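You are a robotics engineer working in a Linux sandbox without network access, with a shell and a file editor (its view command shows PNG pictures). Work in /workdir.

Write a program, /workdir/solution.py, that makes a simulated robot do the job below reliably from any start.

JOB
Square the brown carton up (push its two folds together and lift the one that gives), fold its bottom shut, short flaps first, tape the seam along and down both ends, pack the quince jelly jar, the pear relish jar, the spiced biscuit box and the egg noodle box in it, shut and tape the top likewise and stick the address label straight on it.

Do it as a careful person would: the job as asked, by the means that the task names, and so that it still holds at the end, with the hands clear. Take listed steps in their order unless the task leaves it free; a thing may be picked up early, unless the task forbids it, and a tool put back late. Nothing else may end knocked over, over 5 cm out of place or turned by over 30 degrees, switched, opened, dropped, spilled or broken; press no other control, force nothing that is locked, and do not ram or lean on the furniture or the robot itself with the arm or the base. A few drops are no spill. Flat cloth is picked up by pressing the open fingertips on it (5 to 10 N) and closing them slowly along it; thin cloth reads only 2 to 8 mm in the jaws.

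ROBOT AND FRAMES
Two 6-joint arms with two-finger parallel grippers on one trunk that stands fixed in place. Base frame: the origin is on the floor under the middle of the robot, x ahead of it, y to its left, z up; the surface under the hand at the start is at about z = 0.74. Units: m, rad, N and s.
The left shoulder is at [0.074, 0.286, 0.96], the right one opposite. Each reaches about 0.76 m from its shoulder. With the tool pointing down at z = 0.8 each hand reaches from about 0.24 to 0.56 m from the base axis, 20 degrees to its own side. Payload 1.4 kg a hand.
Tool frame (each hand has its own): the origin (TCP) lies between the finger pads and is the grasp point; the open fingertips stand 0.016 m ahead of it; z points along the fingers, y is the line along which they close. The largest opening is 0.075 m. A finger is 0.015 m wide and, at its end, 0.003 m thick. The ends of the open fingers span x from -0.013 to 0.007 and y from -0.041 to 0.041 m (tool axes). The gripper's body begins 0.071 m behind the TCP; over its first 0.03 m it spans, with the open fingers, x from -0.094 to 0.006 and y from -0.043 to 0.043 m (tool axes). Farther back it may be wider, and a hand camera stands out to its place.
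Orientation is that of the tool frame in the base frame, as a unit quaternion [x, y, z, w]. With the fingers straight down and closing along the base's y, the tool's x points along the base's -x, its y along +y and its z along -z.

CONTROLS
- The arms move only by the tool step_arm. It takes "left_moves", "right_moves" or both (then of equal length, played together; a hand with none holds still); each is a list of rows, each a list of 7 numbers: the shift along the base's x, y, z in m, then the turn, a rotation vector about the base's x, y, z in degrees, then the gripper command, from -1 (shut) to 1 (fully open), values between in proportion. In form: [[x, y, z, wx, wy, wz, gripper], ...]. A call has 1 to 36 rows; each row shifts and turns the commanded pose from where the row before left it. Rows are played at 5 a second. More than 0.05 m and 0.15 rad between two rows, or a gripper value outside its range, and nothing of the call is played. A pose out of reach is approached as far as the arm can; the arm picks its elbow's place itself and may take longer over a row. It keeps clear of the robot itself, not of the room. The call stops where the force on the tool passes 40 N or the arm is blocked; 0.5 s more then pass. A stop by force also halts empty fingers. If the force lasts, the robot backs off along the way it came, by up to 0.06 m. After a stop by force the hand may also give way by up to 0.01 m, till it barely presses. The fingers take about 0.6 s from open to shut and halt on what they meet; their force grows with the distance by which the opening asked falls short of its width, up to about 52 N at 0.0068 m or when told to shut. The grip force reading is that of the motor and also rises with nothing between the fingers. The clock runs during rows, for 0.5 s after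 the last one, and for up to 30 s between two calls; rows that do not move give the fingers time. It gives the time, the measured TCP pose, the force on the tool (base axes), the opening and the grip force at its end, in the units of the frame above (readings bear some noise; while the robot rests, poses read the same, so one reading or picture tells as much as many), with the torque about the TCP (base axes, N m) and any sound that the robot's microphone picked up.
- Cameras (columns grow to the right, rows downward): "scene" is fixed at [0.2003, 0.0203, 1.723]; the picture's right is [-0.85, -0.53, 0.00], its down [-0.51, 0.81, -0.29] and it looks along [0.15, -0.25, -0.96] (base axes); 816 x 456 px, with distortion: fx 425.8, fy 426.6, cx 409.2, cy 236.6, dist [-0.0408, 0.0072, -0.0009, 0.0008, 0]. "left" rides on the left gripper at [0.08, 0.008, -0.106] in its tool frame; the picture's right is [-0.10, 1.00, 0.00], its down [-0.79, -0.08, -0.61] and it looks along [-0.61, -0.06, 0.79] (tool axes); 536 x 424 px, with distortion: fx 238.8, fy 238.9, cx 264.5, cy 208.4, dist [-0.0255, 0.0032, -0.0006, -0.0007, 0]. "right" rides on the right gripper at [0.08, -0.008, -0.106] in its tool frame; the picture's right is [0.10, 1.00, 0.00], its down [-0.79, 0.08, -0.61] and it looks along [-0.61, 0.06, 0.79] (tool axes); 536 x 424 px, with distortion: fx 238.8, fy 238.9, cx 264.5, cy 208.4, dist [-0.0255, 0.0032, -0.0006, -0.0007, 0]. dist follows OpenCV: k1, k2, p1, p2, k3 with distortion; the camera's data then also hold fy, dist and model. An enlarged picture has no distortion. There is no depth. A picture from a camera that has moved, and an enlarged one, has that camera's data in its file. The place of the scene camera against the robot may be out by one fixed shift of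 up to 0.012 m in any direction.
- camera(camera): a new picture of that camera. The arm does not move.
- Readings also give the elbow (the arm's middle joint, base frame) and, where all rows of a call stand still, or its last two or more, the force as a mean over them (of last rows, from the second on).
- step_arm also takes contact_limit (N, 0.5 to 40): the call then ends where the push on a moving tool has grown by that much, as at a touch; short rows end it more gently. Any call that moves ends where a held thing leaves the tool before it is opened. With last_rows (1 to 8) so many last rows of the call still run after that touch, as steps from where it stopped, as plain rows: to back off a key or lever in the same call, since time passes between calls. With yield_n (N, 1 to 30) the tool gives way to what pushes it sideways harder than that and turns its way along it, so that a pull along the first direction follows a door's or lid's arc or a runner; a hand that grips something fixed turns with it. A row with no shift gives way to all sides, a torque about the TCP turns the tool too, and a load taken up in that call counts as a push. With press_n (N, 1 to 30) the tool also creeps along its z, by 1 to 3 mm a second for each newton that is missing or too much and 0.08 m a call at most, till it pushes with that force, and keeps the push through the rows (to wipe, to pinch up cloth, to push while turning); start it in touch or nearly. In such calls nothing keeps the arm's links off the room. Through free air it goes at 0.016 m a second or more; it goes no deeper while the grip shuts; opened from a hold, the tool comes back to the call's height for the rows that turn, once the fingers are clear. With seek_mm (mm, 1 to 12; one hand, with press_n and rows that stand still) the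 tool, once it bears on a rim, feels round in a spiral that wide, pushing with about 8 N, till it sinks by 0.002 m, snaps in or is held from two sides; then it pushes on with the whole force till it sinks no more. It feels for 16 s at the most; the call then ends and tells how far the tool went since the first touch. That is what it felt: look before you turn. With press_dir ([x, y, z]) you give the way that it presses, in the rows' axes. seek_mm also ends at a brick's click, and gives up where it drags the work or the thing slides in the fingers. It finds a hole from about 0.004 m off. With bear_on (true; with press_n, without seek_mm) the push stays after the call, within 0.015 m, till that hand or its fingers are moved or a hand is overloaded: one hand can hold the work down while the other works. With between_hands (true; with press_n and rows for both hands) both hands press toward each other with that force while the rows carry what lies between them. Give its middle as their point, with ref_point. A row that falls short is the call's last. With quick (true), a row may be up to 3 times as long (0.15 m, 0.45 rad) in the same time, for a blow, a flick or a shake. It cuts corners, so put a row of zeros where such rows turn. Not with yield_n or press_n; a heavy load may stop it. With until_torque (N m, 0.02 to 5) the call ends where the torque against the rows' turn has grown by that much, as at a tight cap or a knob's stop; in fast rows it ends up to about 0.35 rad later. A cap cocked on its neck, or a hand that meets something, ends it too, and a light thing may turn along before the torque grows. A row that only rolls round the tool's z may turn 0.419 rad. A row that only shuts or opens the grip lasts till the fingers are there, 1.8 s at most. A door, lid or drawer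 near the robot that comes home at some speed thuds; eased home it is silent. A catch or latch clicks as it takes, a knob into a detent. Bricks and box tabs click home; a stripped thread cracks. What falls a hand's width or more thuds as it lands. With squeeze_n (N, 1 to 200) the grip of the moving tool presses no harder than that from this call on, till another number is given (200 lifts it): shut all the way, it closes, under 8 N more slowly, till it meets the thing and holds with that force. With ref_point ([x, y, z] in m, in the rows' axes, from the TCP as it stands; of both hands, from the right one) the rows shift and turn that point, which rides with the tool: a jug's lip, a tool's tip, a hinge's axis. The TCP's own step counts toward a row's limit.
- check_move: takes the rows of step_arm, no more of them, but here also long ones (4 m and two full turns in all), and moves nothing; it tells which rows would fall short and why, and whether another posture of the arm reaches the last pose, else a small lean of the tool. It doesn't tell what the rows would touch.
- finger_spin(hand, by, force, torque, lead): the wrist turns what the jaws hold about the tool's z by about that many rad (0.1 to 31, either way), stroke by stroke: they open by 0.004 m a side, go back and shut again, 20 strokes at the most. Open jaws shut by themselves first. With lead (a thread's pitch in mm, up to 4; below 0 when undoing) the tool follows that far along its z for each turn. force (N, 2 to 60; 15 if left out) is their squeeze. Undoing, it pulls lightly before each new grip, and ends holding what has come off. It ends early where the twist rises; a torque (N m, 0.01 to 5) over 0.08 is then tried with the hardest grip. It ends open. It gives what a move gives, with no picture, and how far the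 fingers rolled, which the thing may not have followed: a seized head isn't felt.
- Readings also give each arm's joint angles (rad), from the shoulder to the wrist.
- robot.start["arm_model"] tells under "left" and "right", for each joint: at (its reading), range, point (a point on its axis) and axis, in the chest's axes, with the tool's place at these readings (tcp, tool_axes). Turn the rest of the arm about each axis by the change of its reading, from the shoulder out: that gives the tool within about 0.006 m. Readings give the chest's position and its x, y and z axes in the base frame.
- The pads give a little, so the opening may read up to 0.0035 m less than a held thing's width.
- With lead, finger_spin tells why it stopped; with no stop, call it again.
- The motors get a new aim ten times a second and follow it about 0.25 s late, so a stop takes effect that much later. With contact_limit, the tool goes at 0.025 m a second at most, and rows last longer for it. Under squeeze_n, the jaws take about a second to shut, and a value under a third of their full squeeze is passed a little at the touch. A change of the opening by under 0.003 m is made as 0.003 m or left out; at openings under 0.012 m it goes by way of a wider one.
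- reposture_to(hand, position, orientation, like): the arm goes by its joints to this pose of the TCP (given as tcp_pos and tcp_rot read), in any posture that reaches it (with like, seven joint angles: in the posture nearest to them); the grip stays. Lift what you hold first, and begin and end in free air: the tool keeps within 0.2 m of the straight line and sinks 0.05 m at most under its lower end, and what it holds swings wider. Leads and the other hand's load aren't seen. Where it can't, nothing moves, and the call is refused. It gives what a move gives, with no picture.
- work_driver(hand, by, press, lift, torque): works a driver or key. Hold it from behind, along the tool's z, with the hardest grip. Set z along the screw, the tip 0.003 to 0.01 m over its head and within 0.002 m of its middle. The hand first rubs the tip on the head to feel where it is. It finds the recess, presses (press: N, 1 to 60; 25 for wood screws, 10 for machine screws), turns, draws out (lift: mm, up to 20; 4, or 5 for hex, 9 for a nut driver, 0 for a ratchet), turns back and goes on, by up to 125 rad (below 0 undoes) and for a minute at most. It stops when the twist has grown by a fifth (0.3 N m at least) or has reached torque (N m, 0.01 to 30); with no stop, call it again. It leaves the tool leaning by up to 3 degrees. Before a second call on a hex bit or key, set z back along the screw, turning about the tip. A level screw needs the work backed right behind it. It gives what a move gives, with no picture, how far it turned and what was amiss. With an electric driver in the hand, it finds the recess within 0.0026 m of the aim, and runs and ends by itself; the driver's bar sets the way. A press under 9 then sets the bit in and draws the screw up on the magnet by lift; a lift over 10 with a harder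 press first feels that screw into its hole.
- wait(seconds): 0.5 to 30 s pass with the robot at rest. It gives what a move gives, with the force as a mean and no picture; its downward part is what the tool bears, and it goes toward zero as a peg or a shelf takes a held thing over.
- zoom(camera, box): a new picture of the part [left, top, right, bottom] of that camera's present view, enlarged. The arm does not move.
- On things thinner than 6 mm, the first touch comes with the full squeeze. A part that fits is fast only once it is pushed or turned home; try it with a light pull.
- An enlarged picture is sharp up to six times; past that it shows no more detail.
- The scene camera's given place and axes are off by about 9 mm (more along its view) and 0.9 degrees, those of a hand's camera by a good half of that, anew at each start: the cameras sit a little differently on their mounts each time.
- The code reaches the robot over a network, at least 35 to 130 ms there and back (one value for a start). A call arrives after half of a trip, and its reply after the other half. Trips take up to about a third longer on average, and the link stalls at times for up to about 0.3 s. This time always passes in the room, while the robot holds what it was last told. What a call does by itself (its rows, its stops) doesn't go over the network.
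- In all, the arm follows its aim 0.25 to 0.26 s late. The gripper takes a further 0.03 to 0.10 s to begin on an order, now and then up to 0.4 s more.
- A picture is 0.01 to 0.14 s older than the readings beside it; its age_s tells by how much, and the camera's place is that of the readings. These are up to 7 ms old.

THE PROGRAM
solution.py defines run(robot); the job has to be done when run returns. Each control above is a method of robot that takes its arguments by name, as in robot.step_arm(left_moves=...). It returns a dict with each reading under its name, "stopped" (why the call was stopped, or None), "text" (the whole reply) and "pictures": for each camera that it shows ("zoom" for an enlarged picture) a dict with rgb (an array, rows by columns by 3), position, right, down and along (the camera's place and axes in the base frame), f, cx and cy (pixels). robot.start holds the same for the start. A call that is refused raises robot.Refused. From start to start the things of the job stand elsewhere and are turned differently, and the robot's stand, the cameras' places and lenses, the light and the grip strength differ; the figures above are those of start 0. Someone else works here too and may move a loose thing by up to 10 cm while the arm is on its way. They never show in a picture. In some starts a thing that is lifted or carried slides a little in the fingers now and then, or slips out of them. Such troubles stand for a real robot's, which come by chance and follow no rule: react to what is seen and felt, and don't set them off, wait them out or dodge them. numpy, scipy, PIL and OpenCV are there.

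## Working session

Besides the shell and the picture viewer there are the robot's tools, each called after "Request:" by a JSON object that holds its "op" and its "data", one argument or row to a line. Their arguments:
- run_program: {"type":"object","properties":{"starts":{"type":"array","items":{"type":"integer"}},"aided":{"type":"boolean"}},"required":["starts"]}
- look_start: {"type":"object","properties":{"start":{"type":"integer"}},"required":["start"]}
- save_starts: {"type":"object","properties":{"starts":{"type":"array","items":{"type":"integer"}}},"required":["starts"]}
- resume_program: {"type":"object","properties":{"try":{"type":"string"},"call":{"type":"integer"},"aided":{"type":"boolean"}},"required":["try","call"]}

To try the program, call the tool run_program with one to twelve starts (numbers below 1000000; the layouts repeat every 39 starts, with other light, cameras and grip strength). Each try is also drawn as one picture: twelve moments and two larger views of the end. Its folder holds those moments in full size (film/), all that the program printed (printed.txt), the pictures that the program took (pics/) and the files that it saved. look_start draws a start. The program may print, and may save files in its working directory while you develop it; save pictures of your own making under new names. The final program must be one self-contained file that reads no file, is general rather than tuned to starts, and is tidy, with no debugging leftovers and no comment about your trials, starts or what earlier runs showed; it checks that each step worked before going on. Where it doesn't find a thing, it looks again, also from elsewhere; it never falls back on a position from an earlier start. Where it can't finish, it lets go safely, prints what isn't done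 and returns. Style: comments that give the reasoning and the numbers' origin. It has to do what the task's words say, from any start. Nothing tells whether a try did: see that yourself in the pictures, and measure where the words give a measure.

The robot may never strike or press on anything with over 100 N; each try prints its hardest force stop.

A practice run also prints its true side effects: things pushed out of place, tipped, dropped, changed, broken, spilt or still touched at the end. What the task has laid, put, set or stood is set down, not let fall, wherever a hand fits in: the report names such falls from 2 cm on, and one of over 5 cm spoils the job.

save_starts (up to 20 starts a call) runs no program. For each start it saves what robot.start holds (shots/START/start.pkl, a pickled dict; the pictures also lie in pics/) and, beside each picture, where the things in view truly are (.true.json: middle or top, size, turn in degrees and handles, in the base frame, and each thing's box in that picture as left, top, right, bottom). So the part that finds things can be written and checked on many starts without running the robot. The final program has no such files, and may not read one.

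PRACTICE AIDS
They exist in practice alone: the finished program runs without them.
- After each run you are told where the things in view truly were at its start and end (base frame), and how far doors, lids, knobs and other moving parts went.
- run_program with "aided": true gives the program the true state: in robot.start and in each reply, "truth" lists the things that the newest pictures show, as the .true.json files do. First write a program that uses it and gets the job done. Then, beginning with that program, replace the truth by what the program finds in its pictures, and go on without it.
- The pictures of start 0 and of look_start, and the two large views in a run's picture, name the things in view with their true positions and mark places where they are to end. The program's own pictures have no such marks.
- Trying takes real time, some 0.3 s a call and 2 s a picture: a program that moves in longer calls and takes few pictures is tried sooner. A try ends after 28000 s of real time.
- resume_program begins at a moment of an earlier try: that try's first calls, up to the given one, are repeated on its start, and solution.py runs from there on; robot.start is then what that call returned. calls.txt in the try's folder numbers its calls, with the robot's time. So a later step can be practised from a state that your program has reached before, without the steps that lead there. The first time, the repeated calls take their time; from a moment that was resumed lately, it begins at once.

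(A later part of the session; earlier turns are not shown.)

```bash
cd /workdir && cat src/g_shop.py src/h_square.py
```

```text
# ---------------------------------------------------------------- the robot at its table

def lean(azimuth, tilt, roll=0):
    """Tool axes that point tilt degrees off straight down toward an azimuth; unrolled, the camera is behind."""
    ahead = rot(Z, azimuth) @ X
    return axes(ahead * sin(tilt) - Z * cos(tilt), x=-ahead * cos(tilt) - Z * sin(tilt)) @ rot(Z, -roll)


def at_point(point, R, at):
    """The pose with axes R that brings its point at to a point of the room."""
    return Pose(point - R @ at, R)


def foremost(R, direction, width=0.0):
    """The point of the fingers' ends (tool axes) that leads when they go in a direction."""
    corners = np.array([[x, y * (width / 2 + 0.003), TIP[2]] for x in (-0.008, 0.006) for y in (1, -1)])
    ahead = corners @ R.T @ direction
    return corners[ahead > ahead.max() - 0.0005].mean(0)


def bearing(arm, point):
    return heading(point - vec(0.06, -0.3 * arm.side, 0))


def steps(start, end, step):
    """Values after start up to end, at most step apart."""
    return np.linspace(start, end, 2 + int(abs(end - start) / step))[1:]


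SEEN = 0.3  # share of its edges from which a thing counts as found; chance fits stay below it


class Shop:
    """The robot and what it knows of the things before it."""

    def __init__(self, robot):
        self.rig = Rig(robot)
        self.left, self.right = self.rig.arms
        self.goods = [packet("the biscuit box", (0.075, 0.048, 0.056), "teal"),
                      packet("the noodle box", (0.06, 0.044, 0.066), "purple"), jar(), jar()]
        self.feeder = Thing("the label feeder", FEEDER, (("white",), 0.075, LABEL[:2]), period=360)
        self.gun = Thing("the tape gun", GUN, (("blue",), 0.045, (0.12, 0.035), -0.094, -0.0175), period=360)
        self.card = Thing("the card", CARD, None)
        self.board = slab("the parts board", (0.21, 0.33, 0.008))
        self.gun_board = slab("the tape gun's board", (0.15, 0.33, 0.008))
        self.things = [*self.goods, self.feeder, self.gun, self.card, self.board, self.gun_board]
        self.carton = self.edge = None

    def room(self, *without):
        """The shapes of all things but the carton and those named."""
        return [shape for thing in self.things if thing not in without for shape in thing.shapes]

    def all(self, *without):
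        return self.room(*without) + (self.carton.shapes if self.carton else [])

    def mate(self, arm):
        """Balls round the other arm."""
        other = self.left if arm is self.right else self.right
        return np.vstack(arm_balls(other, other.goal))

    # ---- moving

    def choose(self, arm, options, boxes=None, mate=True):
        """The key of the option (key, stations) that leaves the joints and the hand the most room.

        A station is a pose, the jaws' opening, and the boxes that the fingertips may touch in it."""
        boxes = [CHEST, *(self.room() if boxes is None else boxes)]
        others = self.mate(arm) if mate is True else None if mate is False else mate
        reached = []
        for key, stations in options:
            postures = [inverse(arm.side, pose) for pose, *_ in stations]
            reached.append((min(map(arm.room, postures)), key, stations, postures))
        best = -0.6, None
        for room, key, stations, postures in sorted(reached, key=lambda r: -r[0]):
            score = 1.0 + min(room, 0.4) if room > 0.15 else 1.15 * room / 0.15
            for q, (_, width, *touched) in zip(postures, stations):
                if room < 0 or score <= best[0]:
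                    break
                gap = clearance(arm, q, boxes, others, width, [TABLE_TOP, *touched])
                score = min(score, 1.0 + 10 * (gap - 0.012) if gap > 0.012 else gap / 0.012)
            else:
                best = max(best, (score, key), key=lambda b: b[0])
        if best[1] is None:
            raise Trouble(f"the {arm.name} hand has no room to work")
        self.score = best[0]
        return best[1]

    def go(self, arm, goal, grip=None, boxes=None):
        """Take a hand through free air to a pose or to joint angles; grip is set on the way."""
        end = arm.solve(goal) if isinstance(goal, Pose) else goal
        grip0, arm.grip = arm.grip, max(arm.grip, grip or 0)
        way = find_way(arm, arm.goal, end, [TABLE_TOP, CHEST, *(self.all() if boxes is None else boxes)], self.mate(arm))
        arm.grip = grip0
        path = [q for a, b in zip(way, way[1:]) for q in joint_line(arm.side, a, b) + [b]]
        if not self.rig.play({arm: path}, grips=None if grip is None else {arm: grip}):
            raise Trouble(f"the {arm.name} arm was stopped on its way")

    def park(self, arm):
        self.go(arm, PARKED + arm.offset)

    def face(self, arm, point, distance=0.2, turned=0):
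        """Point a free hand at a place, which its camera then sees above the fingers."""
        options = []
        for azimuth in range(-40, 41, 20):
            for tilt in (15, 30, 45, 60):
                R = lean(bearing(arm, point) + turned + azimuth, tilt)
                options += [(pose, [(pose, arm.grip)]) for pose in (at_point(point, R @ rot(Z, a), distance * Z) for a in (-90, 0, 90))]
        self.go(arm, self.choose(arm, options, self.all()))

    # ---- looking

    def glance(self, point, radius):
        """Pictures of a place by each camera that has it in view; the scene's is enlarged."""
        views = []
        for arm in (None, *self.rig.arms):
            lens = self.rig.preview(arm)
            middle, depth = lens.project(point), (point - lens.pose.p) @ lens.pose.R[:, 2]
            half = radius * lens.f / max(depth, 0.05)
            if depth > 0.03 and (np.abs(middle - np.divide(lens.size, 2)) < np.divide(lens.size, 2) + half / 2).all():
                box = np.r_[np.maximum(middle - half, 0), np.minimum(middle + half, lens.size)]
                if arm is None or depth < 0.6:
                    views.append(self.rig.look(arm, None if arm else box))
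        return views

    def viewpoints(self, point, arms):
        """Pictures of a place as the cameras stand, and then more and more by the free arms."""
        views = self.glance(point, 0.2)
        yield views
        for turned in (0, -45, 45):
            for arm in arms:
                try:
                    self.face(arm, point, 0.24, turned)
                except Trouble:
                    continue
                views = views + self.glance(point, 0.2)
                yield views

    def survey(self):
        """Calibrate, and find the table's front edge and all that stands on it."""
        views = calibrate(self.rig)
        table = colour_map(views, ("table",), TABLE)
        self.edge = level(*border(table, 1.2, 0.1, 0.5)[0], TABLE)
        # The card stands beyond the boards, which are 0.33 m deep.
        line, rise = border(colour_map(views, ("card",), TABLE) - table, 0.42, self.front(0) + 0.3, self.front(0) + 0.6)
        self.card.pose = level(*line, TABLE) if rise > 0.25 else None
        flat = Thing("the carton", [block((0.325, 0.238, 0.009), "tan")], (("tan",), 0.009, (0.325, 0.238)), TABLE)
        # Where a thing is not found in the pictures so far, the hands look over the table part by part.
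        places = [(arm, vec(x, y, TABLE)) for x in (0.42, 0.6)
                  for arm, y in ((self.right, -0.55), (self.left, 0.1), (self.right, -0.2))]
        for thing in (self.feeder, self.gun, *self.goods, self.board, self.gun_board, flat):
            on_it = {self.board: [self.feeder, *self.goods], self.gun_board: [self.gun]}.get(thing)
            near = (np.mean([each.pose.p for each in on_it], 0), 0.08) if on_it else ()
            near = (self.feeder.pose.p, 0.33) if thing in self.goods else near
            while not (fit := thing.seek(views, self.room(), *near)) or fit.quality < SEEN:
                if not places:
                    raise Trouble(f"{thing.name} is not to be seen")
                arm, place = places.pop(0)
                self.face(arm, place, 0.3)
                views += self.glance(place, 0.25)
            thing.put(fit)
        # Flat, the carton lies on a long wall to the left and a short one to the right, 2 degrees from shut.
        x, y, yaw = flat.place
        pose = level(x, y, wrap(yaw + 90, 180) - 90) @ Pose(-DEEP / 2 * Y, rot(X, 90))
        self.carton = Carton(pose, 88).resting()

    def front(self, y):
        """The x of the table's front edge."""
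        return (self.edge.p @ self.edge.R[:, 0] - y * self.edge.R[1, 0]) / self.edge.R[0, 0]

    def find(self, thing, *arms):
        """Look where a thing is now, with the free arms if need be; True if it is where it was."""
        before, others = thing.place, self.all(thing)
        for views in self.viewpoints(thing.pose.p, arms):
            fit = thing.fit(views, before, others)
            if fit.quality < 1.5 * SEEN:
                sought = thing.seek(views, others, before, 0.25)
                fit = sought if sought and sought.quality > fit.quality + 0.05 else fit
            if fit.quality > SEEN and fit.doubt[:2].max() < 0.002:
                thing.put(fit)
                return norm(fit.values[:2] - before[:2]) < 0.015
        raise Trouble(f"{thing.name} is not to be seen")

    def fit_carton(self, views, shift, skew, folds):
        """Fit the carton's place (within about shift), its skew and its flaps (within so many degrees)."""
        spread = [shift, shift, 400 * shift, skew] + [folds.get(side, 0.01) for side in SIDES]
        return Fit(lambda values: self.carton.varied(*values).shapes, np.zeros(8), spread, views, self.room(), 0.01)

    def see_carton(self, *arms, shift=0.008, skew=0.01, **folds):
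        """Look how the carton is now, with the free arms if need be."""
        middle = self.carton.pose @ (-0.3 * DEEP * Z)
        for views in self.viewpoints(middle, arms):
            fit = self.fit_carton(views, shift, skew, folds)
            for wider in (0.02, 0.035, 0.05):
                if fit.quality < 1.3 * SEEN:
                    fit = max(fit, self.fit_carton(views, wider, 2 * skew, folds), key=lambda f: f.quality)
            self.fit = fit
            if fit.quality > SEEN and fit.doubt[:2].max() < 0.002 and fit.doubt[2:4].max() < 1.5:
                self.carton = self.carton.varied(*fit.values)
                return self.carton
        raise Trouble("the carton is not to be seen")

    def carton_moved(self, *arms, **folds):
        """A last look before the carton is touched."""
        before = self.carton.pose
        return norm(self.see_carton(*arms, **folds).pose.p - before.p) > 0.008

    def find_skew(self):
        """Look at a lying carton that may have opened by any amount."""
        views = self.glance(self.carton.pose @ (-0.3 * DEEP * Z), 0.22)
        guesses = [self.carton.resting(skew) for skew in (25, 40, 55, 70, 85)]
        fits = []
        for self.carton in guesses:
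            fits.append((self.fit_carton(views, 0.008, 6, {}), self.carton))
        fit, carton = max(fits, key=lambda f: f[0].quality)
        self.carton = carton.varied(*fit.values)
        self.see_carton(self.right, skew=3)


# ---------------------------------------------------------------- squaring the carton up
# Flat, the creases hold against more than a hand can push. So the left fold is backed by the
# parts board, the left hand pins the lower layer down, and the right one pushes and lifts.

def lower_wall(carton):
    """The frame on the table under the wall that a lying carton rests on; y points away from the robot."""
    return level(*(carton.flap("near", 0) @ (-DEEP / 2 * Z))[:2], heading(carton.pose.R[:, 0]), TABLE)


def beside_board(shop):
    """Where the lower wall lies with its fold at the board, and room for the left hand before it."""
    edge = shop.board.pose.R[:, 0] * -np.sign(shop.board.pose.R[1, 0])
    wall = level(*(shop.board.pose.p + (0.105 + LONG) * edge)[:2], heading(edge), TABLE)
    wall = wall + wall.R[:, 1] * (max(0.465, shop.front(wall.p[1]) + 0.15) - wall.p[0]) / wall.R[0, 1]
    if shop.card.pose:
        corners = shop.card.pose.inv() @ (wall @ [(x, DEEP / 2 + FLAP, 0) for x in (-LONG, LONG + 2 * WIDE)])
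        wall = wall - wall.R[:, 1] * np.clip(corners[:, 0].max() + 0.012, 0, 0.05)
    return wall


def slide_to_board(shop):
    """Drag the flat carton under a fingertip till its left fold lies along the board."""
    rig, right = shop.rig, shop.right
    for _ in range(7):
        wall, aim = lower_wall(shop.carton), beside_board(shop)
        off = aim.inv() @ wall
        askew = heading(off.R[:, 0])
        if abs(askew) < 6 and off.p[0] < 0.014 and abs(off.p[1]) < 0.015:
            return
        # Held toward the corner that trails, it swings round when the other meets the board.
        spot = vec(-0.03, -0.035 * np.sign(askew), 0.011)
        start, end = wall @ spot, aim @ (spot - 0.012 * X)
        options = []
        for R in (lean(bearing(right, start), tilt, roll) for tilt in (5, 15, 25, 35) for roll in range(-90, 91, 45)):
            options.append((R, [(at_point(point, R, foremost(R, -Z)), 0) for point in (start, end, end + 0.1 * Z)]))
        R = shop.choose(right, options)
        low = foremost(R, -Z)
        shop.go(right, at_point(start + 0.04 * Z, R, low), grip=0)
        if shop.carton_moved(right):
            continue
        rig.move(right, at_point(start, R, low), step=0.012)
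        rig.move(right, right.target, force=-7 * Z, rows=2)
        rig.move(right, at_point(end, R, low), force=-7 * Z + 1.5 * unit(end - start), step=0.008)
        rig.move(right, at_point(aim @ spot, R, low), rows=3)
        rig.move(right, right.target + 0.1 * Z)
        shop.carton = shop.carton.but(pose=aim @ wall.inv() @ shop.carton.pose)
        shop.see_carton(right, shift=0.015)
    raise Trouble("the flat carton does not slide to the board")


def overlap(R, ahead):
    """How far closed fingertips that slide on the table reach over the edge of a sheet when they meet it."""
    face = np.array([[x, y, TIP[2]] for x in np.linspace(-0.008, 0.006, 29) for y in np.linspace(-0.003, 0.003, 13)]) @ R.T
    return (face @ ahead).max() - (face @ ahead)[face[:, 2] < face[:, 2].min() + SHEET].max()


def pin_lower_flap(shop):
    """Press the left fingertips on the lower long flap. While the carton is flat, only the 4 mm
    are free by which it juts out under the short flap, and the fingertips are wedged onto these."""
    rig, left, carton = shop.rig, shop.left, shop.carton
    wall = lower_wall(carton)
    flat, ahead = carton.skew > 70, wall.R[:, 1]
    edge = wall @ (vec(0.02, -DEEP / 2 - FLAP, 0) if flat else vec(0.035, 0.012 - DEEP / 2 - FLAP, SHEET))
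    swept = [shape for skew in (70, 45, 20, 0) for shape in (carton.resting(skew).leaf(side) for side in ("left", "far"))]
    options = []
    for azimuth in range(-60, 11, 10):
        for R in (lean(heading(ahead) + azimuth, tilt, roll) for tilt in range(25, 61, 5) for roll in range(-180, 180, 5 if flat else 30)):
            if 0.002 < overlap(R, ahead) < 0.0036 or not flat:
                low = foremost(R, -Z)
                contact = edge - ahead * ((R @ (foremost(R, ahead) - low)) @ ahead - overlap(R, ahead))
                pose = at_point(contact, R, low)
                options.append(((pose, low), [(pose, 0, *swept), (pose - 0.014 * ahead, 0)]))
    pose, low = shop.choose(left, options)
    shop.go(left, pose - 0.012 * ahead + 0.025 * Z, grip=0)
    if flat:
        rig.move(left, pose - 0.01 * ahead, step=0.008)
        rig.settle(left)
        rig.play({left: left.line(pose + 0.004 * ahead, rows=5)}, {left: [(low, 1.5 * ahead - 1.5 * Z)]})
    else:
        rig.move(left, pose + 0.006 * Z, pose, step=0.008)
    rig.play({left: [left.goal] * 3}, {left: (low, 3 * ahead - 5 * Z if flat else -8 * Z)})
    return ahead


def push_folds(shop):
    """Push the right fold toward the left one and up, with the pad of a leaning finger."""
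    rig, left, right = shop.rig, shop.left, shop.right
    wall, opened = lower_wall(shop.carton), 90 - shop.carton.skew
    along, ahead = wall.R[:, 0], wall.R[:, 1]

    def fold(angle):
        return wall @ vec(LONG + 2 * WIDE * cos(angle) + SHEET * sin(angle), -0.015,
                          SHEET + 2 * WIDE * sin(angle) - SHEET * cos(angle))

    seat = min(0.016, fold(opened)[2] - TABLE - 0.002)  # the pad reaches so far past the fold
    options = []
    for forward_tilt in (0, 10, 20, 30):
        for side_tilt in (20, 28):
            R = rot(along, forward_tilt) @ axes(-Z * cos(side_tilt) - along * sin(side_tilt), x=-ahead)
            pad = vec(0.006 if forward_tilt else 0, np.sign(R[:, 1] @ along) * WIDEST / 2, TIP[2] - seat)
            options.append(((R, pad), [(at_point(fold(angle) + gap * along, R, pad), WIDEST)
                                       for angle, gap in ((opened, 0.012), (45, 0), (96, 0))]))
    R, pad = shop.choose(right, options, shop.room(shop.gun_board), mate=False)
    shop.go(right, at_point(fold(opened) + 0.012 * along + 0.03 * Z, R, pad), grip=WIDEST)
    rig.move(right, at_point(fold(opened) + 0.012 * along, R, pad), step=0.01)
    rig.settle(right)
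    first = 4 if opened < 8 else 1
    rig.play({right: right.line(at_point(fold(opened) - 0.003 * along, R, pad), rows=6)},
             {right: (pad, -first * along - 1.5 * (opened < 8) * Z)})
    shop.see_carton(left, skew=2)
    pin_lower_flap(shop)
    start = right.pose @ pad - fold(opened)
    # The creases yield at about 0.4 N m in all; the board slides at 7.5 N.
    angles = np.r_[opened, opened, opened, steps(opened, 40, 3), steps(max(opened, 40), 96, 5)]
    forces = [(pad, -np.interp(angle, (25, 45, 65, 92), (7, 4.8, 3, 1.8)) * along) for angle in angles]
    rig.play({right: [right.solve(at_point(start + fold(angle), R, pad)) for angle in angles]}, {right: forces})
    rig.robot.wait(seconds=6)  # a crease takes a set only by and by
    shop.note("pushed")
    rig.move(right, *(at_point(start + fold(angle) + gap * along, R, pad) for angle, gap in ((75, 0.01), (60, 0.025), (55, 0.05))),
             step=0.012)
    rig.play({left: left.line(left.pose - 0.014 * ahead + 0.01 * Z, left.pose - 0.014 * ahead + 0.04 * Z, step=0.012),
              right: right.line(right.target + 0.08 * Z + 0.03 * along)})
    shop.carton = shop.carton.resting(44)


def open_carton(shop):
    """Open the flat carton so far that it can stand; it springs back by some 40 degrees."""
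    for _ in range(4):
        if shop.carton.skew > 75:
            slide_to_board(shop)
        push_folds(shop)
        shop.find_skew()
        if shop.carton.skew < 48:
            break
    if shop.carton.skew > 56:
        raise Trouble("the flat carton does not open")
    shop.park(shop.left)
```

```bash
cd /workdir && cat src/i_flaps.py src/z_dev.py
```

```text
# ---------------------------------------------------------------- handling the carton by its flaps

TIPPED = 43
BACK = Pose(-0.045 * Z)  # a hand's way in to a pinch and out of it


def work_place(shop):
    """The frame on the table where the carton stands: between the boards, in both hands' reach."""
    board, x = shop.board.pose, max(0.42, shop.front(-0.18) + 0.095)
    y = board.p[1] + (x - board.p[0]) * board.R[1, 1] / board.R[0, 1]
    return level(x, np.clip(-0.18, y - 0.33, y - 0.26), -90, TABLE)


def pinches(alongs, slants, depth=0.014):
    """Poses of a hand in a flap's frame: so far along the free edge, the fingers slanting by so much toward +x."""
    return [Pose((along, 0, FLAP - depth), axes(vec(sin(slant), 0, -cos(slant)), y=sign * Y))
            for along in alongs for slant in slants for sign in (1, -1)]


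def tipped(carton, angle):
    """A lying carton with its near end raised by an angle, about the far edge that it rests on."""
    edge = carton.pose @ vec(0, 0, -DEEP - (0.002 if carton.floored else FLAP))
    return carton.but(pose=carton.pose.turned(rot(carton.pose.R[:, 0], -angle), vec(*edge[:2], TABLE)))


def take_flap(shop, arm, side, grips, later, tip=0, mate=True):
    """Pinch a flap with the best of the grips; later(carton) lists the states that the hand will follow.

    With tip, the hand comes from so much above, and its lower finger tips the carton up to suit."""
    rig = shop.rig

    def closing(grip, share):
        start, end = (tipped(shop.carton, angle).flap(side) for angle in (share * tip, tip))
        edge = vec(grip.p[0], 0, FLAP)
        return Pose(start @ edge + end.R @ (grip.p - edge + (1 - share) * 0.0004 * tip * Y), end.R @ grip.R)

    for _ in range(4):
        now, width = shop.carton.without(side), 0.036 + 0.0005 * tip
        states = [(state.flap(side), state.without(side)) for state in later(tipped(shop.carton, tip))]
        grip = shop.choose(arm, [(grip, [(closing(grip, 0), width, *now), (closing(grip, 0) @ BACK, width, *now)]
                                  + [(frame @ grip, 0, *shapes) for frame, shapes in states]) for grip in grips], mate=mate)
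        shop.go(arm, closing(grip, 0) @ BACK, grip=width)
        if shop.carton_moved(**{side: 5}):
            continue
        rig.move(arm, closing(grip, 0), step=0.012)
        rig.settle(arm)
        rig.move(arm, *(closing(grip, share) for share in steps(0, 1, 2 / (8 + tip))), grip=0.008)
        rig.move(arm, arm.target, grip=0, rows=4, squeeze_n=25)
        shop.note("pinch")
        if 0.001 < arm.width < 0.006:
            shop.carton = tipped(shop.carton, tip)
            return grip
        let_go(shop, arm)
        shop.see_carton(arm, shift=0.02, **{side: 10})
    raise Trouble(f"the {arm.name} hand does not get hold of the carton's {side} flap")


def let_go(shop, arm):
    shop.rig.move(arm, arm.target, grip=0.025, rows=3)
    shop.rig.move(arm, arm.target @ BACK, step=0.015)


def swing(shop, arm, side, grip, angle, press=3):
    """Turn a pinched flap about its crease, pressing down so that the light carton stays put."""
    angles = steps(shop.carton.folds[side], angle, 7)
    shop.rig.move(arm, *(shop.carton.flap(side, each) @ grip for each in angles), force=-press * Z)
    shop.carton = shop.carton.but(**{side: angle})


def leaning(carton, angle):
    """A standing carton leaning toward the robot by an angle, about the near edge that it rests on."""
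    edge = carton.flap("near").p
    return carton.but(pose=carton.pose.turned(rot(carton.pose.R[:, 0], angle), vec(*edge[:2], TABLE)))


def stand_up(shop):
    """Lift the lying carton by its upper flap, and stand it on the work place with that flap up."""
    rig, right = shop.rig, shop.right

    def carried(carton, count=3):
        """The wrist cannot point straight down so far out. So it lands the carton leaning, and bends the flap to right it."""
        end = carton.but(pose=work_place(shop)).resting()
        states = [(carton.but(pose=carton.pose.toward(leaning(end, 16).pose, share)), share) for share in steps(0, 1, 1 / count)]
        return ([state.but(pose=state.pose + (TABLE - state.lowest + 0.025 * sin(180 * share) ** 0.5) * Z) for state, share in states]
                + [leaning(end, angle).but(far=12 - 0.75 * angle) for angle in steps(16, 0, 40 / count)])

    middle = -WIDE * sin(shop.carton.skew)  # over its centre of mass, or it would swing in the jaws
    grip = take_flap(shop, right, "far", pinches([middle], range(-40, 41, 10)), carried, TIPPED)
    states = carried(shop.carton, 16)
    rig.move(right, *(state.flap("far") @ grip for state in states))
    rig.move(right, right.target, force=-1.5 * Z, rows=2)
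    shop.carton = states[-1].but(far=0)
    shop.note("stood")
    rig.move(right, right.target + 0.01 * shop.carton.pose.R[:, 1], grip=0.055, rows=8)
    rig.move(right, right.target @ BACK, step=0.012)
    shop.see_carton(shop.left, shift=0.012, skew=4, far=5)


def take_short(shop, side, skews=()):
    """The right hand pinches a short flap toward its near end."""
    sign = 1 if side == "right" else -1
    grips = pinches([0.04 * sign, 0.03 * sign, 0.02 * sign], range(0, -41 * sign, -10 * sign), 0.012)
    placed_at = shop.carton.but(pose=work_place(shop)).resting()
    return take_flap(shop, shop.right, side, grips, lambda carton: [placed_at.but(skew=skew) for skew in skews]
                     + [placed_at.but(skew=0, **{side: angle}) for angle in (28, 56)])


def square_up(shop):
    """Skew the standing carton the other way, till it springs back to square and no farther."""
    rig, left, right = shop.rig, shop.left, shop.right
    skews = (20, 0, -25, -46)
    short = take_short(shop, "right", (*skews, -58))
    shop.carton = shop.carton.but(pose=work_place(shop)).resting()
    rig.move(right, shop.carton.flap("right") @ short, step=0.012)
    shop.see_carton(skew=3)
    long = take_flap(shop, left, "near", pinches((0.06, 0.04, 0.02), range(-70, -39, 5), 0.012),
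                     lambda carton: [carton.but(skew=skew) for skew in skews], mate=False)

    def shear(skew):
        states = [shop.carton.but(skew=each) for each in steps(shop.carton.skew, skew, 6)]
        rig.play({left: [left.solve(state.flap("near") @ long) for state in states],
                  right: [right.solve(state.flap("right") @ short) for state in states]})
        rig.settle(left, right, within=0.003)
        shop.carton = states[-1]

    # The creases yield beyond some 40 degrees, take their set within seconds, and end at 45.
    for seconds in (8, 12, 16, 20):
        back = shop.carton.skew < 0
        shear(45 if back else -45)
        rig.move(right, right.target.turned(rot(Z, 0 if back else 12), right.target.p), rows=3)
        shop.note("over")
        rig.robot.wait(seconds=1 if back else seconds)
        shear(0)
        rig.move(left, left.target, grip=0.05, rows=4)
        if abs(shop.see_carton(skew=5).skew) < 2.5:
            break
        rig.move(left, shop.carton.flap("near") @ long, grip=0.008, rows=6)
        rig.move(left, left.target, grip=0, rows=4)
    if abs(shop.carton.skew) > 6:
        raise Trouble("the carton does not stay square")
    rig.move(left, left.target, grip=0.04, rows=2)
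    rig.move(left, left.target + 0.04 * Z, step=0.015)
    shop.park(left)
    shop.grip = short
    return short


def start_fold(shop, side, grip=None):
    """Bend a short flap in between the long ones. Pushed from upright, it would catch on their edges."""
    grip = grip or take_short(shop, side)
    swing(shop, shop.right, side, grip, 56, 4)
    shop.note("prefold")
    swing(shop, shop.right, side, grip, 26, 2)
    let_go(shop, shop.right)
    shop.see_carton(skew=2, **{side: 10})


def side_pinches(side):
    """The left hand's pinches at the left end of a long flap, from where it can fold it."""
    sign = 1 if side == "far" else -1
    return pinches([-0.082 * sign, -0.075 * sign], [slant * sign for slant in (40, 50, 60, 70, 80)], 0.018)


def on_flap(carton, side, angle, R, at, along, out=0.055, gap=0.0):
    """The pose with axes R whose point at lies on a flap's outer face, so far along and out from its crease."""
    return at_point(carton.flap(side, angle) @ vec(along, SHEET / 2 + gap, out), R, at)


def press_shorts(shop):
    """Push both short flaps flat, one against the other, and leave them under the right hand's two fingers."""
    rig, left, right = shop.rig, shop.left, shop.right

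    def by_right(key, angle, gap=0.0):
        # It stands on the far half, and leaves the near long flap room to pass.
        R = shop.carton.pose.R @ axes(vec(0, sin(key[0]), -cos(key[0])), x=-Y)
        return on_flap(shop.carton, "right", angle, R, outer, -key[1], 0.057, gap)

    def by_left(key, angle, gap=0.0):
        R = lean(heading(shop.carton.pose.R[:, 0]) + key[0], *key[1:3])
        return on_flap(shop.carton, "left", angle, R, foremost(R, -shop.carton.flap("left", angle).R[:, 1]), key[3], 0.045, gap)

    def stations(by, key, width):
        longs = [shop.carton.leaf(side) for side in ("near", "far")]
        return [(by(key, angle, gap), width, *longs) for angle, gap in ((25, 0.015), (55, 0), (92, 0))]

    outer = vec(-0.001, -0.038, TIP[2])
    while True:
        right_key = shop.choose(right, [(key, stations(by_right, key, WIDEST)) for key in ((24, 0.02),)], mate=False)
        keys = [(azimuth, tilt, roll, along) for azimuth in (-10, 0, 10, 20) for tilt in (40, 50, 60, 70)
                for roll in (-30, 0, 30) for along in (-0.03, -0.015, 0)]
        left_key = shop.choose(left, [(key, stations(by_left, key, 0)) for key in keys],
                               mate=arm_balls(right, right.solve(by_right(right_key, 90)), WIDEST)[0])
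        shop.go(right, by_right(right_key, shop.carton.folds["right"], 0.015), grip=WIDEST)
        shop.go(left, by_left(left_key, shop.carton.folds["left"], 0.015), grip=0)
        if not shop.carton_moved(left=5, right=5):
            break
    shares = steps(0, 1, 0.06)
    paths, forces = {}, {}
    for arm, side, by, key, at, late in ((left, "left", by_left, left_key, TIP, 92), (right, "right", by_right, right_key, outer, 72)):
        angles = np.r_[[20] * 3, np.interp(shares, (0, 0.45, 0.8, 1), (20, 58, late, 92))]
        paths[arm] = [arm.solve(by(key, angle)) for angle in angles]
        forces[arm] = [(at, -np.interp(angle, (25, 55), (0, 2.3)) * shop.carton.flap(side, angle).R[:, 1]) for angle in angles]
    rig.play(paths, forces)
    shop.note("shorts")
    along = shop.carton.pose.R[:, 0]
    rig.play({right: [right.goal], left: left.line(left.target + 0.02 * Z - 0.01 * along, rows=3)}, {right: (TIP, -4.2 * Z)})
    rig.move(left, left.target + 0.03 * Z - 0.06 * along)
    rig.settle(right)
    shop.carton = shop.carton.but(left=90, right=90)
    shop.see_carton(skew=2, left=10, right=10)


def fold_long(shop, side):
    """Fold a long flap nearly flat by its left end, which the left hand then still holds."""
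    grip = take_flap(shop, shop.left, side, side_pinches(side), lambda carton: [carton.but(**{side: angle}) for angle in (40, 75)])
    swing(shop, shop.left, side, grip, 75)
    shop.note("folded")
    return grip


def press_longs(shop):
    """Fold both long flaps over the short ones, and leave them under the left hand's two fingers."""
    rig, left, right = shop.rig, shop.left, shop.right
    fold_long(shop, "near")
    # The right hand changes from the short flaps to the near one, which now holds them down.
    rig.move(right, right.target + 0.05 * Z, step=0.02)
    R = right.target.R
    rig.move(right, on_flap(shop.carton, "near", 73, R, foremost(R, -Z), -0.05, 0.045) + 0.03 * Z, grip=0)
    rig.move(right, right.target - 0.03 * Z, force=-2 * Z, step=0.01)
    rig.move(left, left.target, grip=0.012, rows=3)
    rig.move(left, left.target @ BACK, step=0.012)
    rig.move(right, on_flap(shop.carton, "near", 90, R, foremost(R, -Z), -0.05, 0.045), force=-8 * Z, rows=4)
    shop.carton = shop.carton.but(near=90)
    shop.see_carton(near=5)
    swing(shop, left, "far", fold_long(shop, "far"), 45, 1)
    let_go(shop, left)
    shop.see_carton(far=10)
    hold_longs(shop)
    rig.move(right, right.target @ Pose(-0.08 * Z), step=0.02)
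    shop.see_carton(near=5, far=5)


def hold_longs(shop):
    """Come down on the long flaps with a finger on each, and draw the fingers in as the flaps go flat."""
    rig, left, rim = shop.rig, shop.left, shop.carton.pose
    options = []
    for tilt in (45, 55, 65, 72):
        pose = at_point(rim @ vec(-0.045, 0, 0.002), lean(heading(rim.R[:, 0]), tilt), vec(0.006, 0, TIP[2]))
        options.append((pose, [(pose, 0.024, *shop.carton.walls), (pose + 0.075 * Z, 0.062)]))
    pose = shop.choose(left, options)
    shop.go(left, pose + 0.075 * Z, grip=0.062)
    rig.move(left, pose + 0.04 * Z, step=0.012)
    rig.move(left, pose, grip=0.024, force=-8 * Z, step=0.006)
    shop.carton = shop.carton.but(near=90, far=90)
    shop.note("held")


# ================================================================ dev harness
import glob, json, os, pickle, sys, types, traceback, time
np.set_printoptions(precision=4, suppress=True, linewidth=190)
DRY = False
_out = None


def log(*a):
    global _out
    if DRY: return print(*a)
    _out = _out or open('log.txt', 'w', buffering=1)
    print(f'[{PX.n} {PX.t:.0f}s]', *a, file=_out)


class Proxy:
    def __init__(s, robot):
        s.r, s.start, s.n, s.T, s.t, s.Refused = robot, robot.start, 0, {}, robot.start['time_s'], robot.Refused
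        s.note(robot.start)

    def note(s, rep):
        s.now = {x['name'].replace('brown carton ', ''): x for x in rep.get('truth') or []}
        s.T.update(s.now); s.t = rep.get('time_s', s.t); s.last = rep

    def __getattr__(s, name):
        def call(**kw):
            rep = getattr(s.r, name)(**kw); s.n += 1; s.note(rep)
            t = rep['text']
            if rep.get('stopped'): log('   STOP', rep['stopped'][:150], where())
            if 'out of reach' in t and name == 'step_arm':
                i = t.index('out of reach'); log('   SHORT', t[max(0, i - 12):i + 170].replace('\n', ' '), where())
            if rep.get('heard'): log('   SOUND', str(rep['heard'])[:70], where())
            return rep
        return call


def where(n=2):
    skip = ('call', 'play', 'move', 'where', '_choose', 'choose', '_see', 'note', '_note', 'settle', '_find')
    return '<' + ' '.join(f'{f.name}:{f.lineno}' for f in [f for f in traceback.extract_stack() if f.name not in skip][::-1][:n]) + '>'


def _register():
    m = sys.modules.setdefault('sol', types.ModuleType('sol'))
    for k, v in list(globals().items()):
        if isinstance(v, type) and v.__module__ in (__name__, 'builtins', 'sol') and k not in dir(__builtins__):
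            v.__module__ = 'sol'; setattr(m, k, v)


def ck(name, shop):
    if DRY: return
    _register(); rig = shop.rig; r = rig.robot; rig.robot = rig.reply = shop.fit = None
    for v in rig.lenses.values(): v.rgb = None
    pickle.dump((shop, name, r.n, r.T), open(f'ck_{r.n:04d}_{r.t:.1f}_{name}.pkl', 'wb')); rig.robot = r
    log(f'== ck {name}')


def truth_text():
    s = ''; x = PX.now.get('brown carton')
    if x: s += f" C={x['centre']} yaw={x['yaw']:.0f} tilt={x['tilt']}"
    for n, x in sorted(PX.now.items()):
        if 'now' in x: s += f" {''.join(w[0] for w in n.split())}={x['now']:.0f}"
    return s


def keep(view, tag):
    if not DRY: cv2.imwrite(f'k{PX.n:04d}_{tag}.jpg', view.rgb[..., ::-1], [cv2.IMWRITE_JPEG_QUALITY, 88])
    return view


def keep_fit(fit, shapes, tag):
    tiles = []
    for o in getattr(fit, 'outlines', [])[-4:]:
        v = o.view; s = 400 / max(v.size); img = cv2.resize(v.rgb, None, fx=s, fy=s, interpolation=cv2.INTER_AREA)
        for p, r in zip((v.project(o.place(shapes)[o.kept]) + .5) * s - .5, o.rim):
            if abs(p).max() < 900: cv2.circle(img, (int(p[0] * 16), int(p[1] * 16)), 16, (255, 0, 0) if r else (0, 80, 255), -1, cv2.LINE_AA, 4)
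        t = np.zeros((400, 400, 3), np.uint8); t[:img.shape[0], :img.shape[1]] = img; tiles.append(t)
    if tiles: cv2.imwrite(f'k{PX.n:04d}_{tag}.jpg', np.hstack(tiles)[..., ::-1], [cv2.IMWRITE_JPEG_QUALITY, 88])


def _note(self, tag, point=None):
    s = ''
    for a in self.rig.arms:
        s += f' {a.name[0]}: F={a.felt().round(1)} err={(1000 * (a.pose.p - a.target.p)).round()} w={a.width:.4f}'
    if not DRY:
        lens = self.rig.preview(); p = self.carton.pose @ (-0.03 * Z) if point is None else point; u = lens.project(p); h = 0.2 * lens.f / norm(p - lens.pose.p)
        box = np.r_[np.maximum(u - h, 0), np.minimum(u + h, lens.size)]
        if (box[2:] - box[:2]).min() > 20: keep(self.rig.look(None, box), tag.replace(' ', '_'))
    log('NOTE', tag, s, truth_text())
Shop.note = _note
_see0, _choose0, _find0 = Shop.see_carton, Shop.choose, Shop.find


def _see(self, *a, **k):
    if DRY: return self.carton
    before = self.carton
    try: return _see0(self, *a, **k)
    finally:
        c, f = self.carton, self.fit
        keep_fit(f, before.varied(*f.values).shapes, 'fit')
        log(f'SEE q={f.quality:.2f} n={len(getattr(f,"outlines",[]))} d={(1000 * f.values[:2]).round()} p={c.pose.p.round(3)} yaw={heading(c.pose.R[:, 0]):.1f} skew={c.skew:.1f} folds={[round(v) for v in c.folds.values()]} |', truth_text(), where(1))


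def why(self, arm, stations, boxes=None, mate=True):
    names = {id(CHEST): 'chest', id(TABLE_TOP): 'table'}; out = []
    others = self.mate(arm) if mate is True else None if mate is False else mate
    for k, (pose, width, *touched) in enumerate(stations):
        q = inverse(arm.side, pose); r = arm.room(q)
        if q is None: out.append((-9, f's{k}:far')); continue
        j = np.minimum(q - RANGE[:, 0], RANGE[:, 1] - q).argmin(); out.append((r / 0.15, f's{k}:J{j + 1} {r:.2f}'))
        for b in [CHEST, *(self.room() if boxes is None else boxes)]:
            g = b.gaps(arm_balls(arm, q, width)[0]).min(); out.append((g / 0.012, f's{k}:{names.get(id(b), b.paint)} {g:.3f}'))
        for i, b in enumerate([TABLE_TOP, *touched]):
            g = clearance(arm, q, [], None, width, [b]); out.append((g / 0.012, f's{k}:touch{i - 1} {g:.3f}'))
        if others is not None: g = clearance(arm, q, [], others, width); out.append((g / 0.012, f's{k}:mate {g:.3f}'))
    out.sort(); return out[0][0], ', '.join(t for _, t in out[:3])


def _choose(self, arm, options, *a, **k):
    t = time.time(); options = list(options)
    try: key = _choose0(self, arm, options, *a, **k)
    except Trouble:
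        rooms = [min(arm.room(inverse(arm.side, s[0])) for s in st) for _, st in options]
        for w in sorted(why(self, arm, options[i][1], *a, **k) for i in np.argsort(rooms)[-12:])[-3:]: log('  WHY', w[1], where(1))
        raise
    st = [s for kk, s in options if kk is key][0]; R = st[0][0].R
    log(f'choose {arm.name[0]} {self.score:.2f} #{[kk is key for kk, s in options].index(True)}/{len(options)} az={heading(R[:, 2]):.0f} tilt={math.degrees(math.acos(-R[2, 2])):.0f} x={R[:, 0].round(1)} {time.time() - t:.1f}s', why(self, arm, st, *a, **k)[1] if self.score < 0.9 else '', where(1))
    SCORES.append((where(2), self.score)); return key


def _find(self, thing, *a):
    if DRY: return True
    before = thing.place; r = _find0(self, thing, *a)
    log('FIND', thing.name, thing.place.round(3), 'moved', (thing.place - before).round(3), where(1)); return r
Shop.see_carton, Shop.choose, Shop.find = _see, _choose, _find
SCORES = []


def run_stages(robot, stages, until=None):
    global PX
    PX = Proxy(robot); _register(); names = [n for n, _ in stages]; first = 0
    if robot.start['time_s'] > 0:
        path = sorted(glob.glob(f"/workdir/runs/*/ck_*_{robot.start['time_s']:.1f}_*.pkl"))
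        for p in path[::-1]:
            shop, name, n, T = pickle.load(open(p, 'rb'))
            if norm(shop.right.read_pose.p - robot.start['right_tcp_pos']) < 0.002: break
        else: raise RuntimeError('no ck')
        shop.rig.robot = PX; PX.n = n; first = names.index(name) + 1; print('resumed', p)
    else:
        shop = Shop(PX)
    for name, stage in stages[first:]:
        try: stage(shop)
        except Exception as e:
            if DRY: raise
            log(traceback.format_exc()); print('FAILED in', name, repr(e), f'call {PX.n} t={PX.t:.0f}'); shop.carton and shop.note('failed'); return
        ck(name, shop)
        if name == until: break
    print(f'done to {name} call {PX.n} t={PX.t:.0f}')
```

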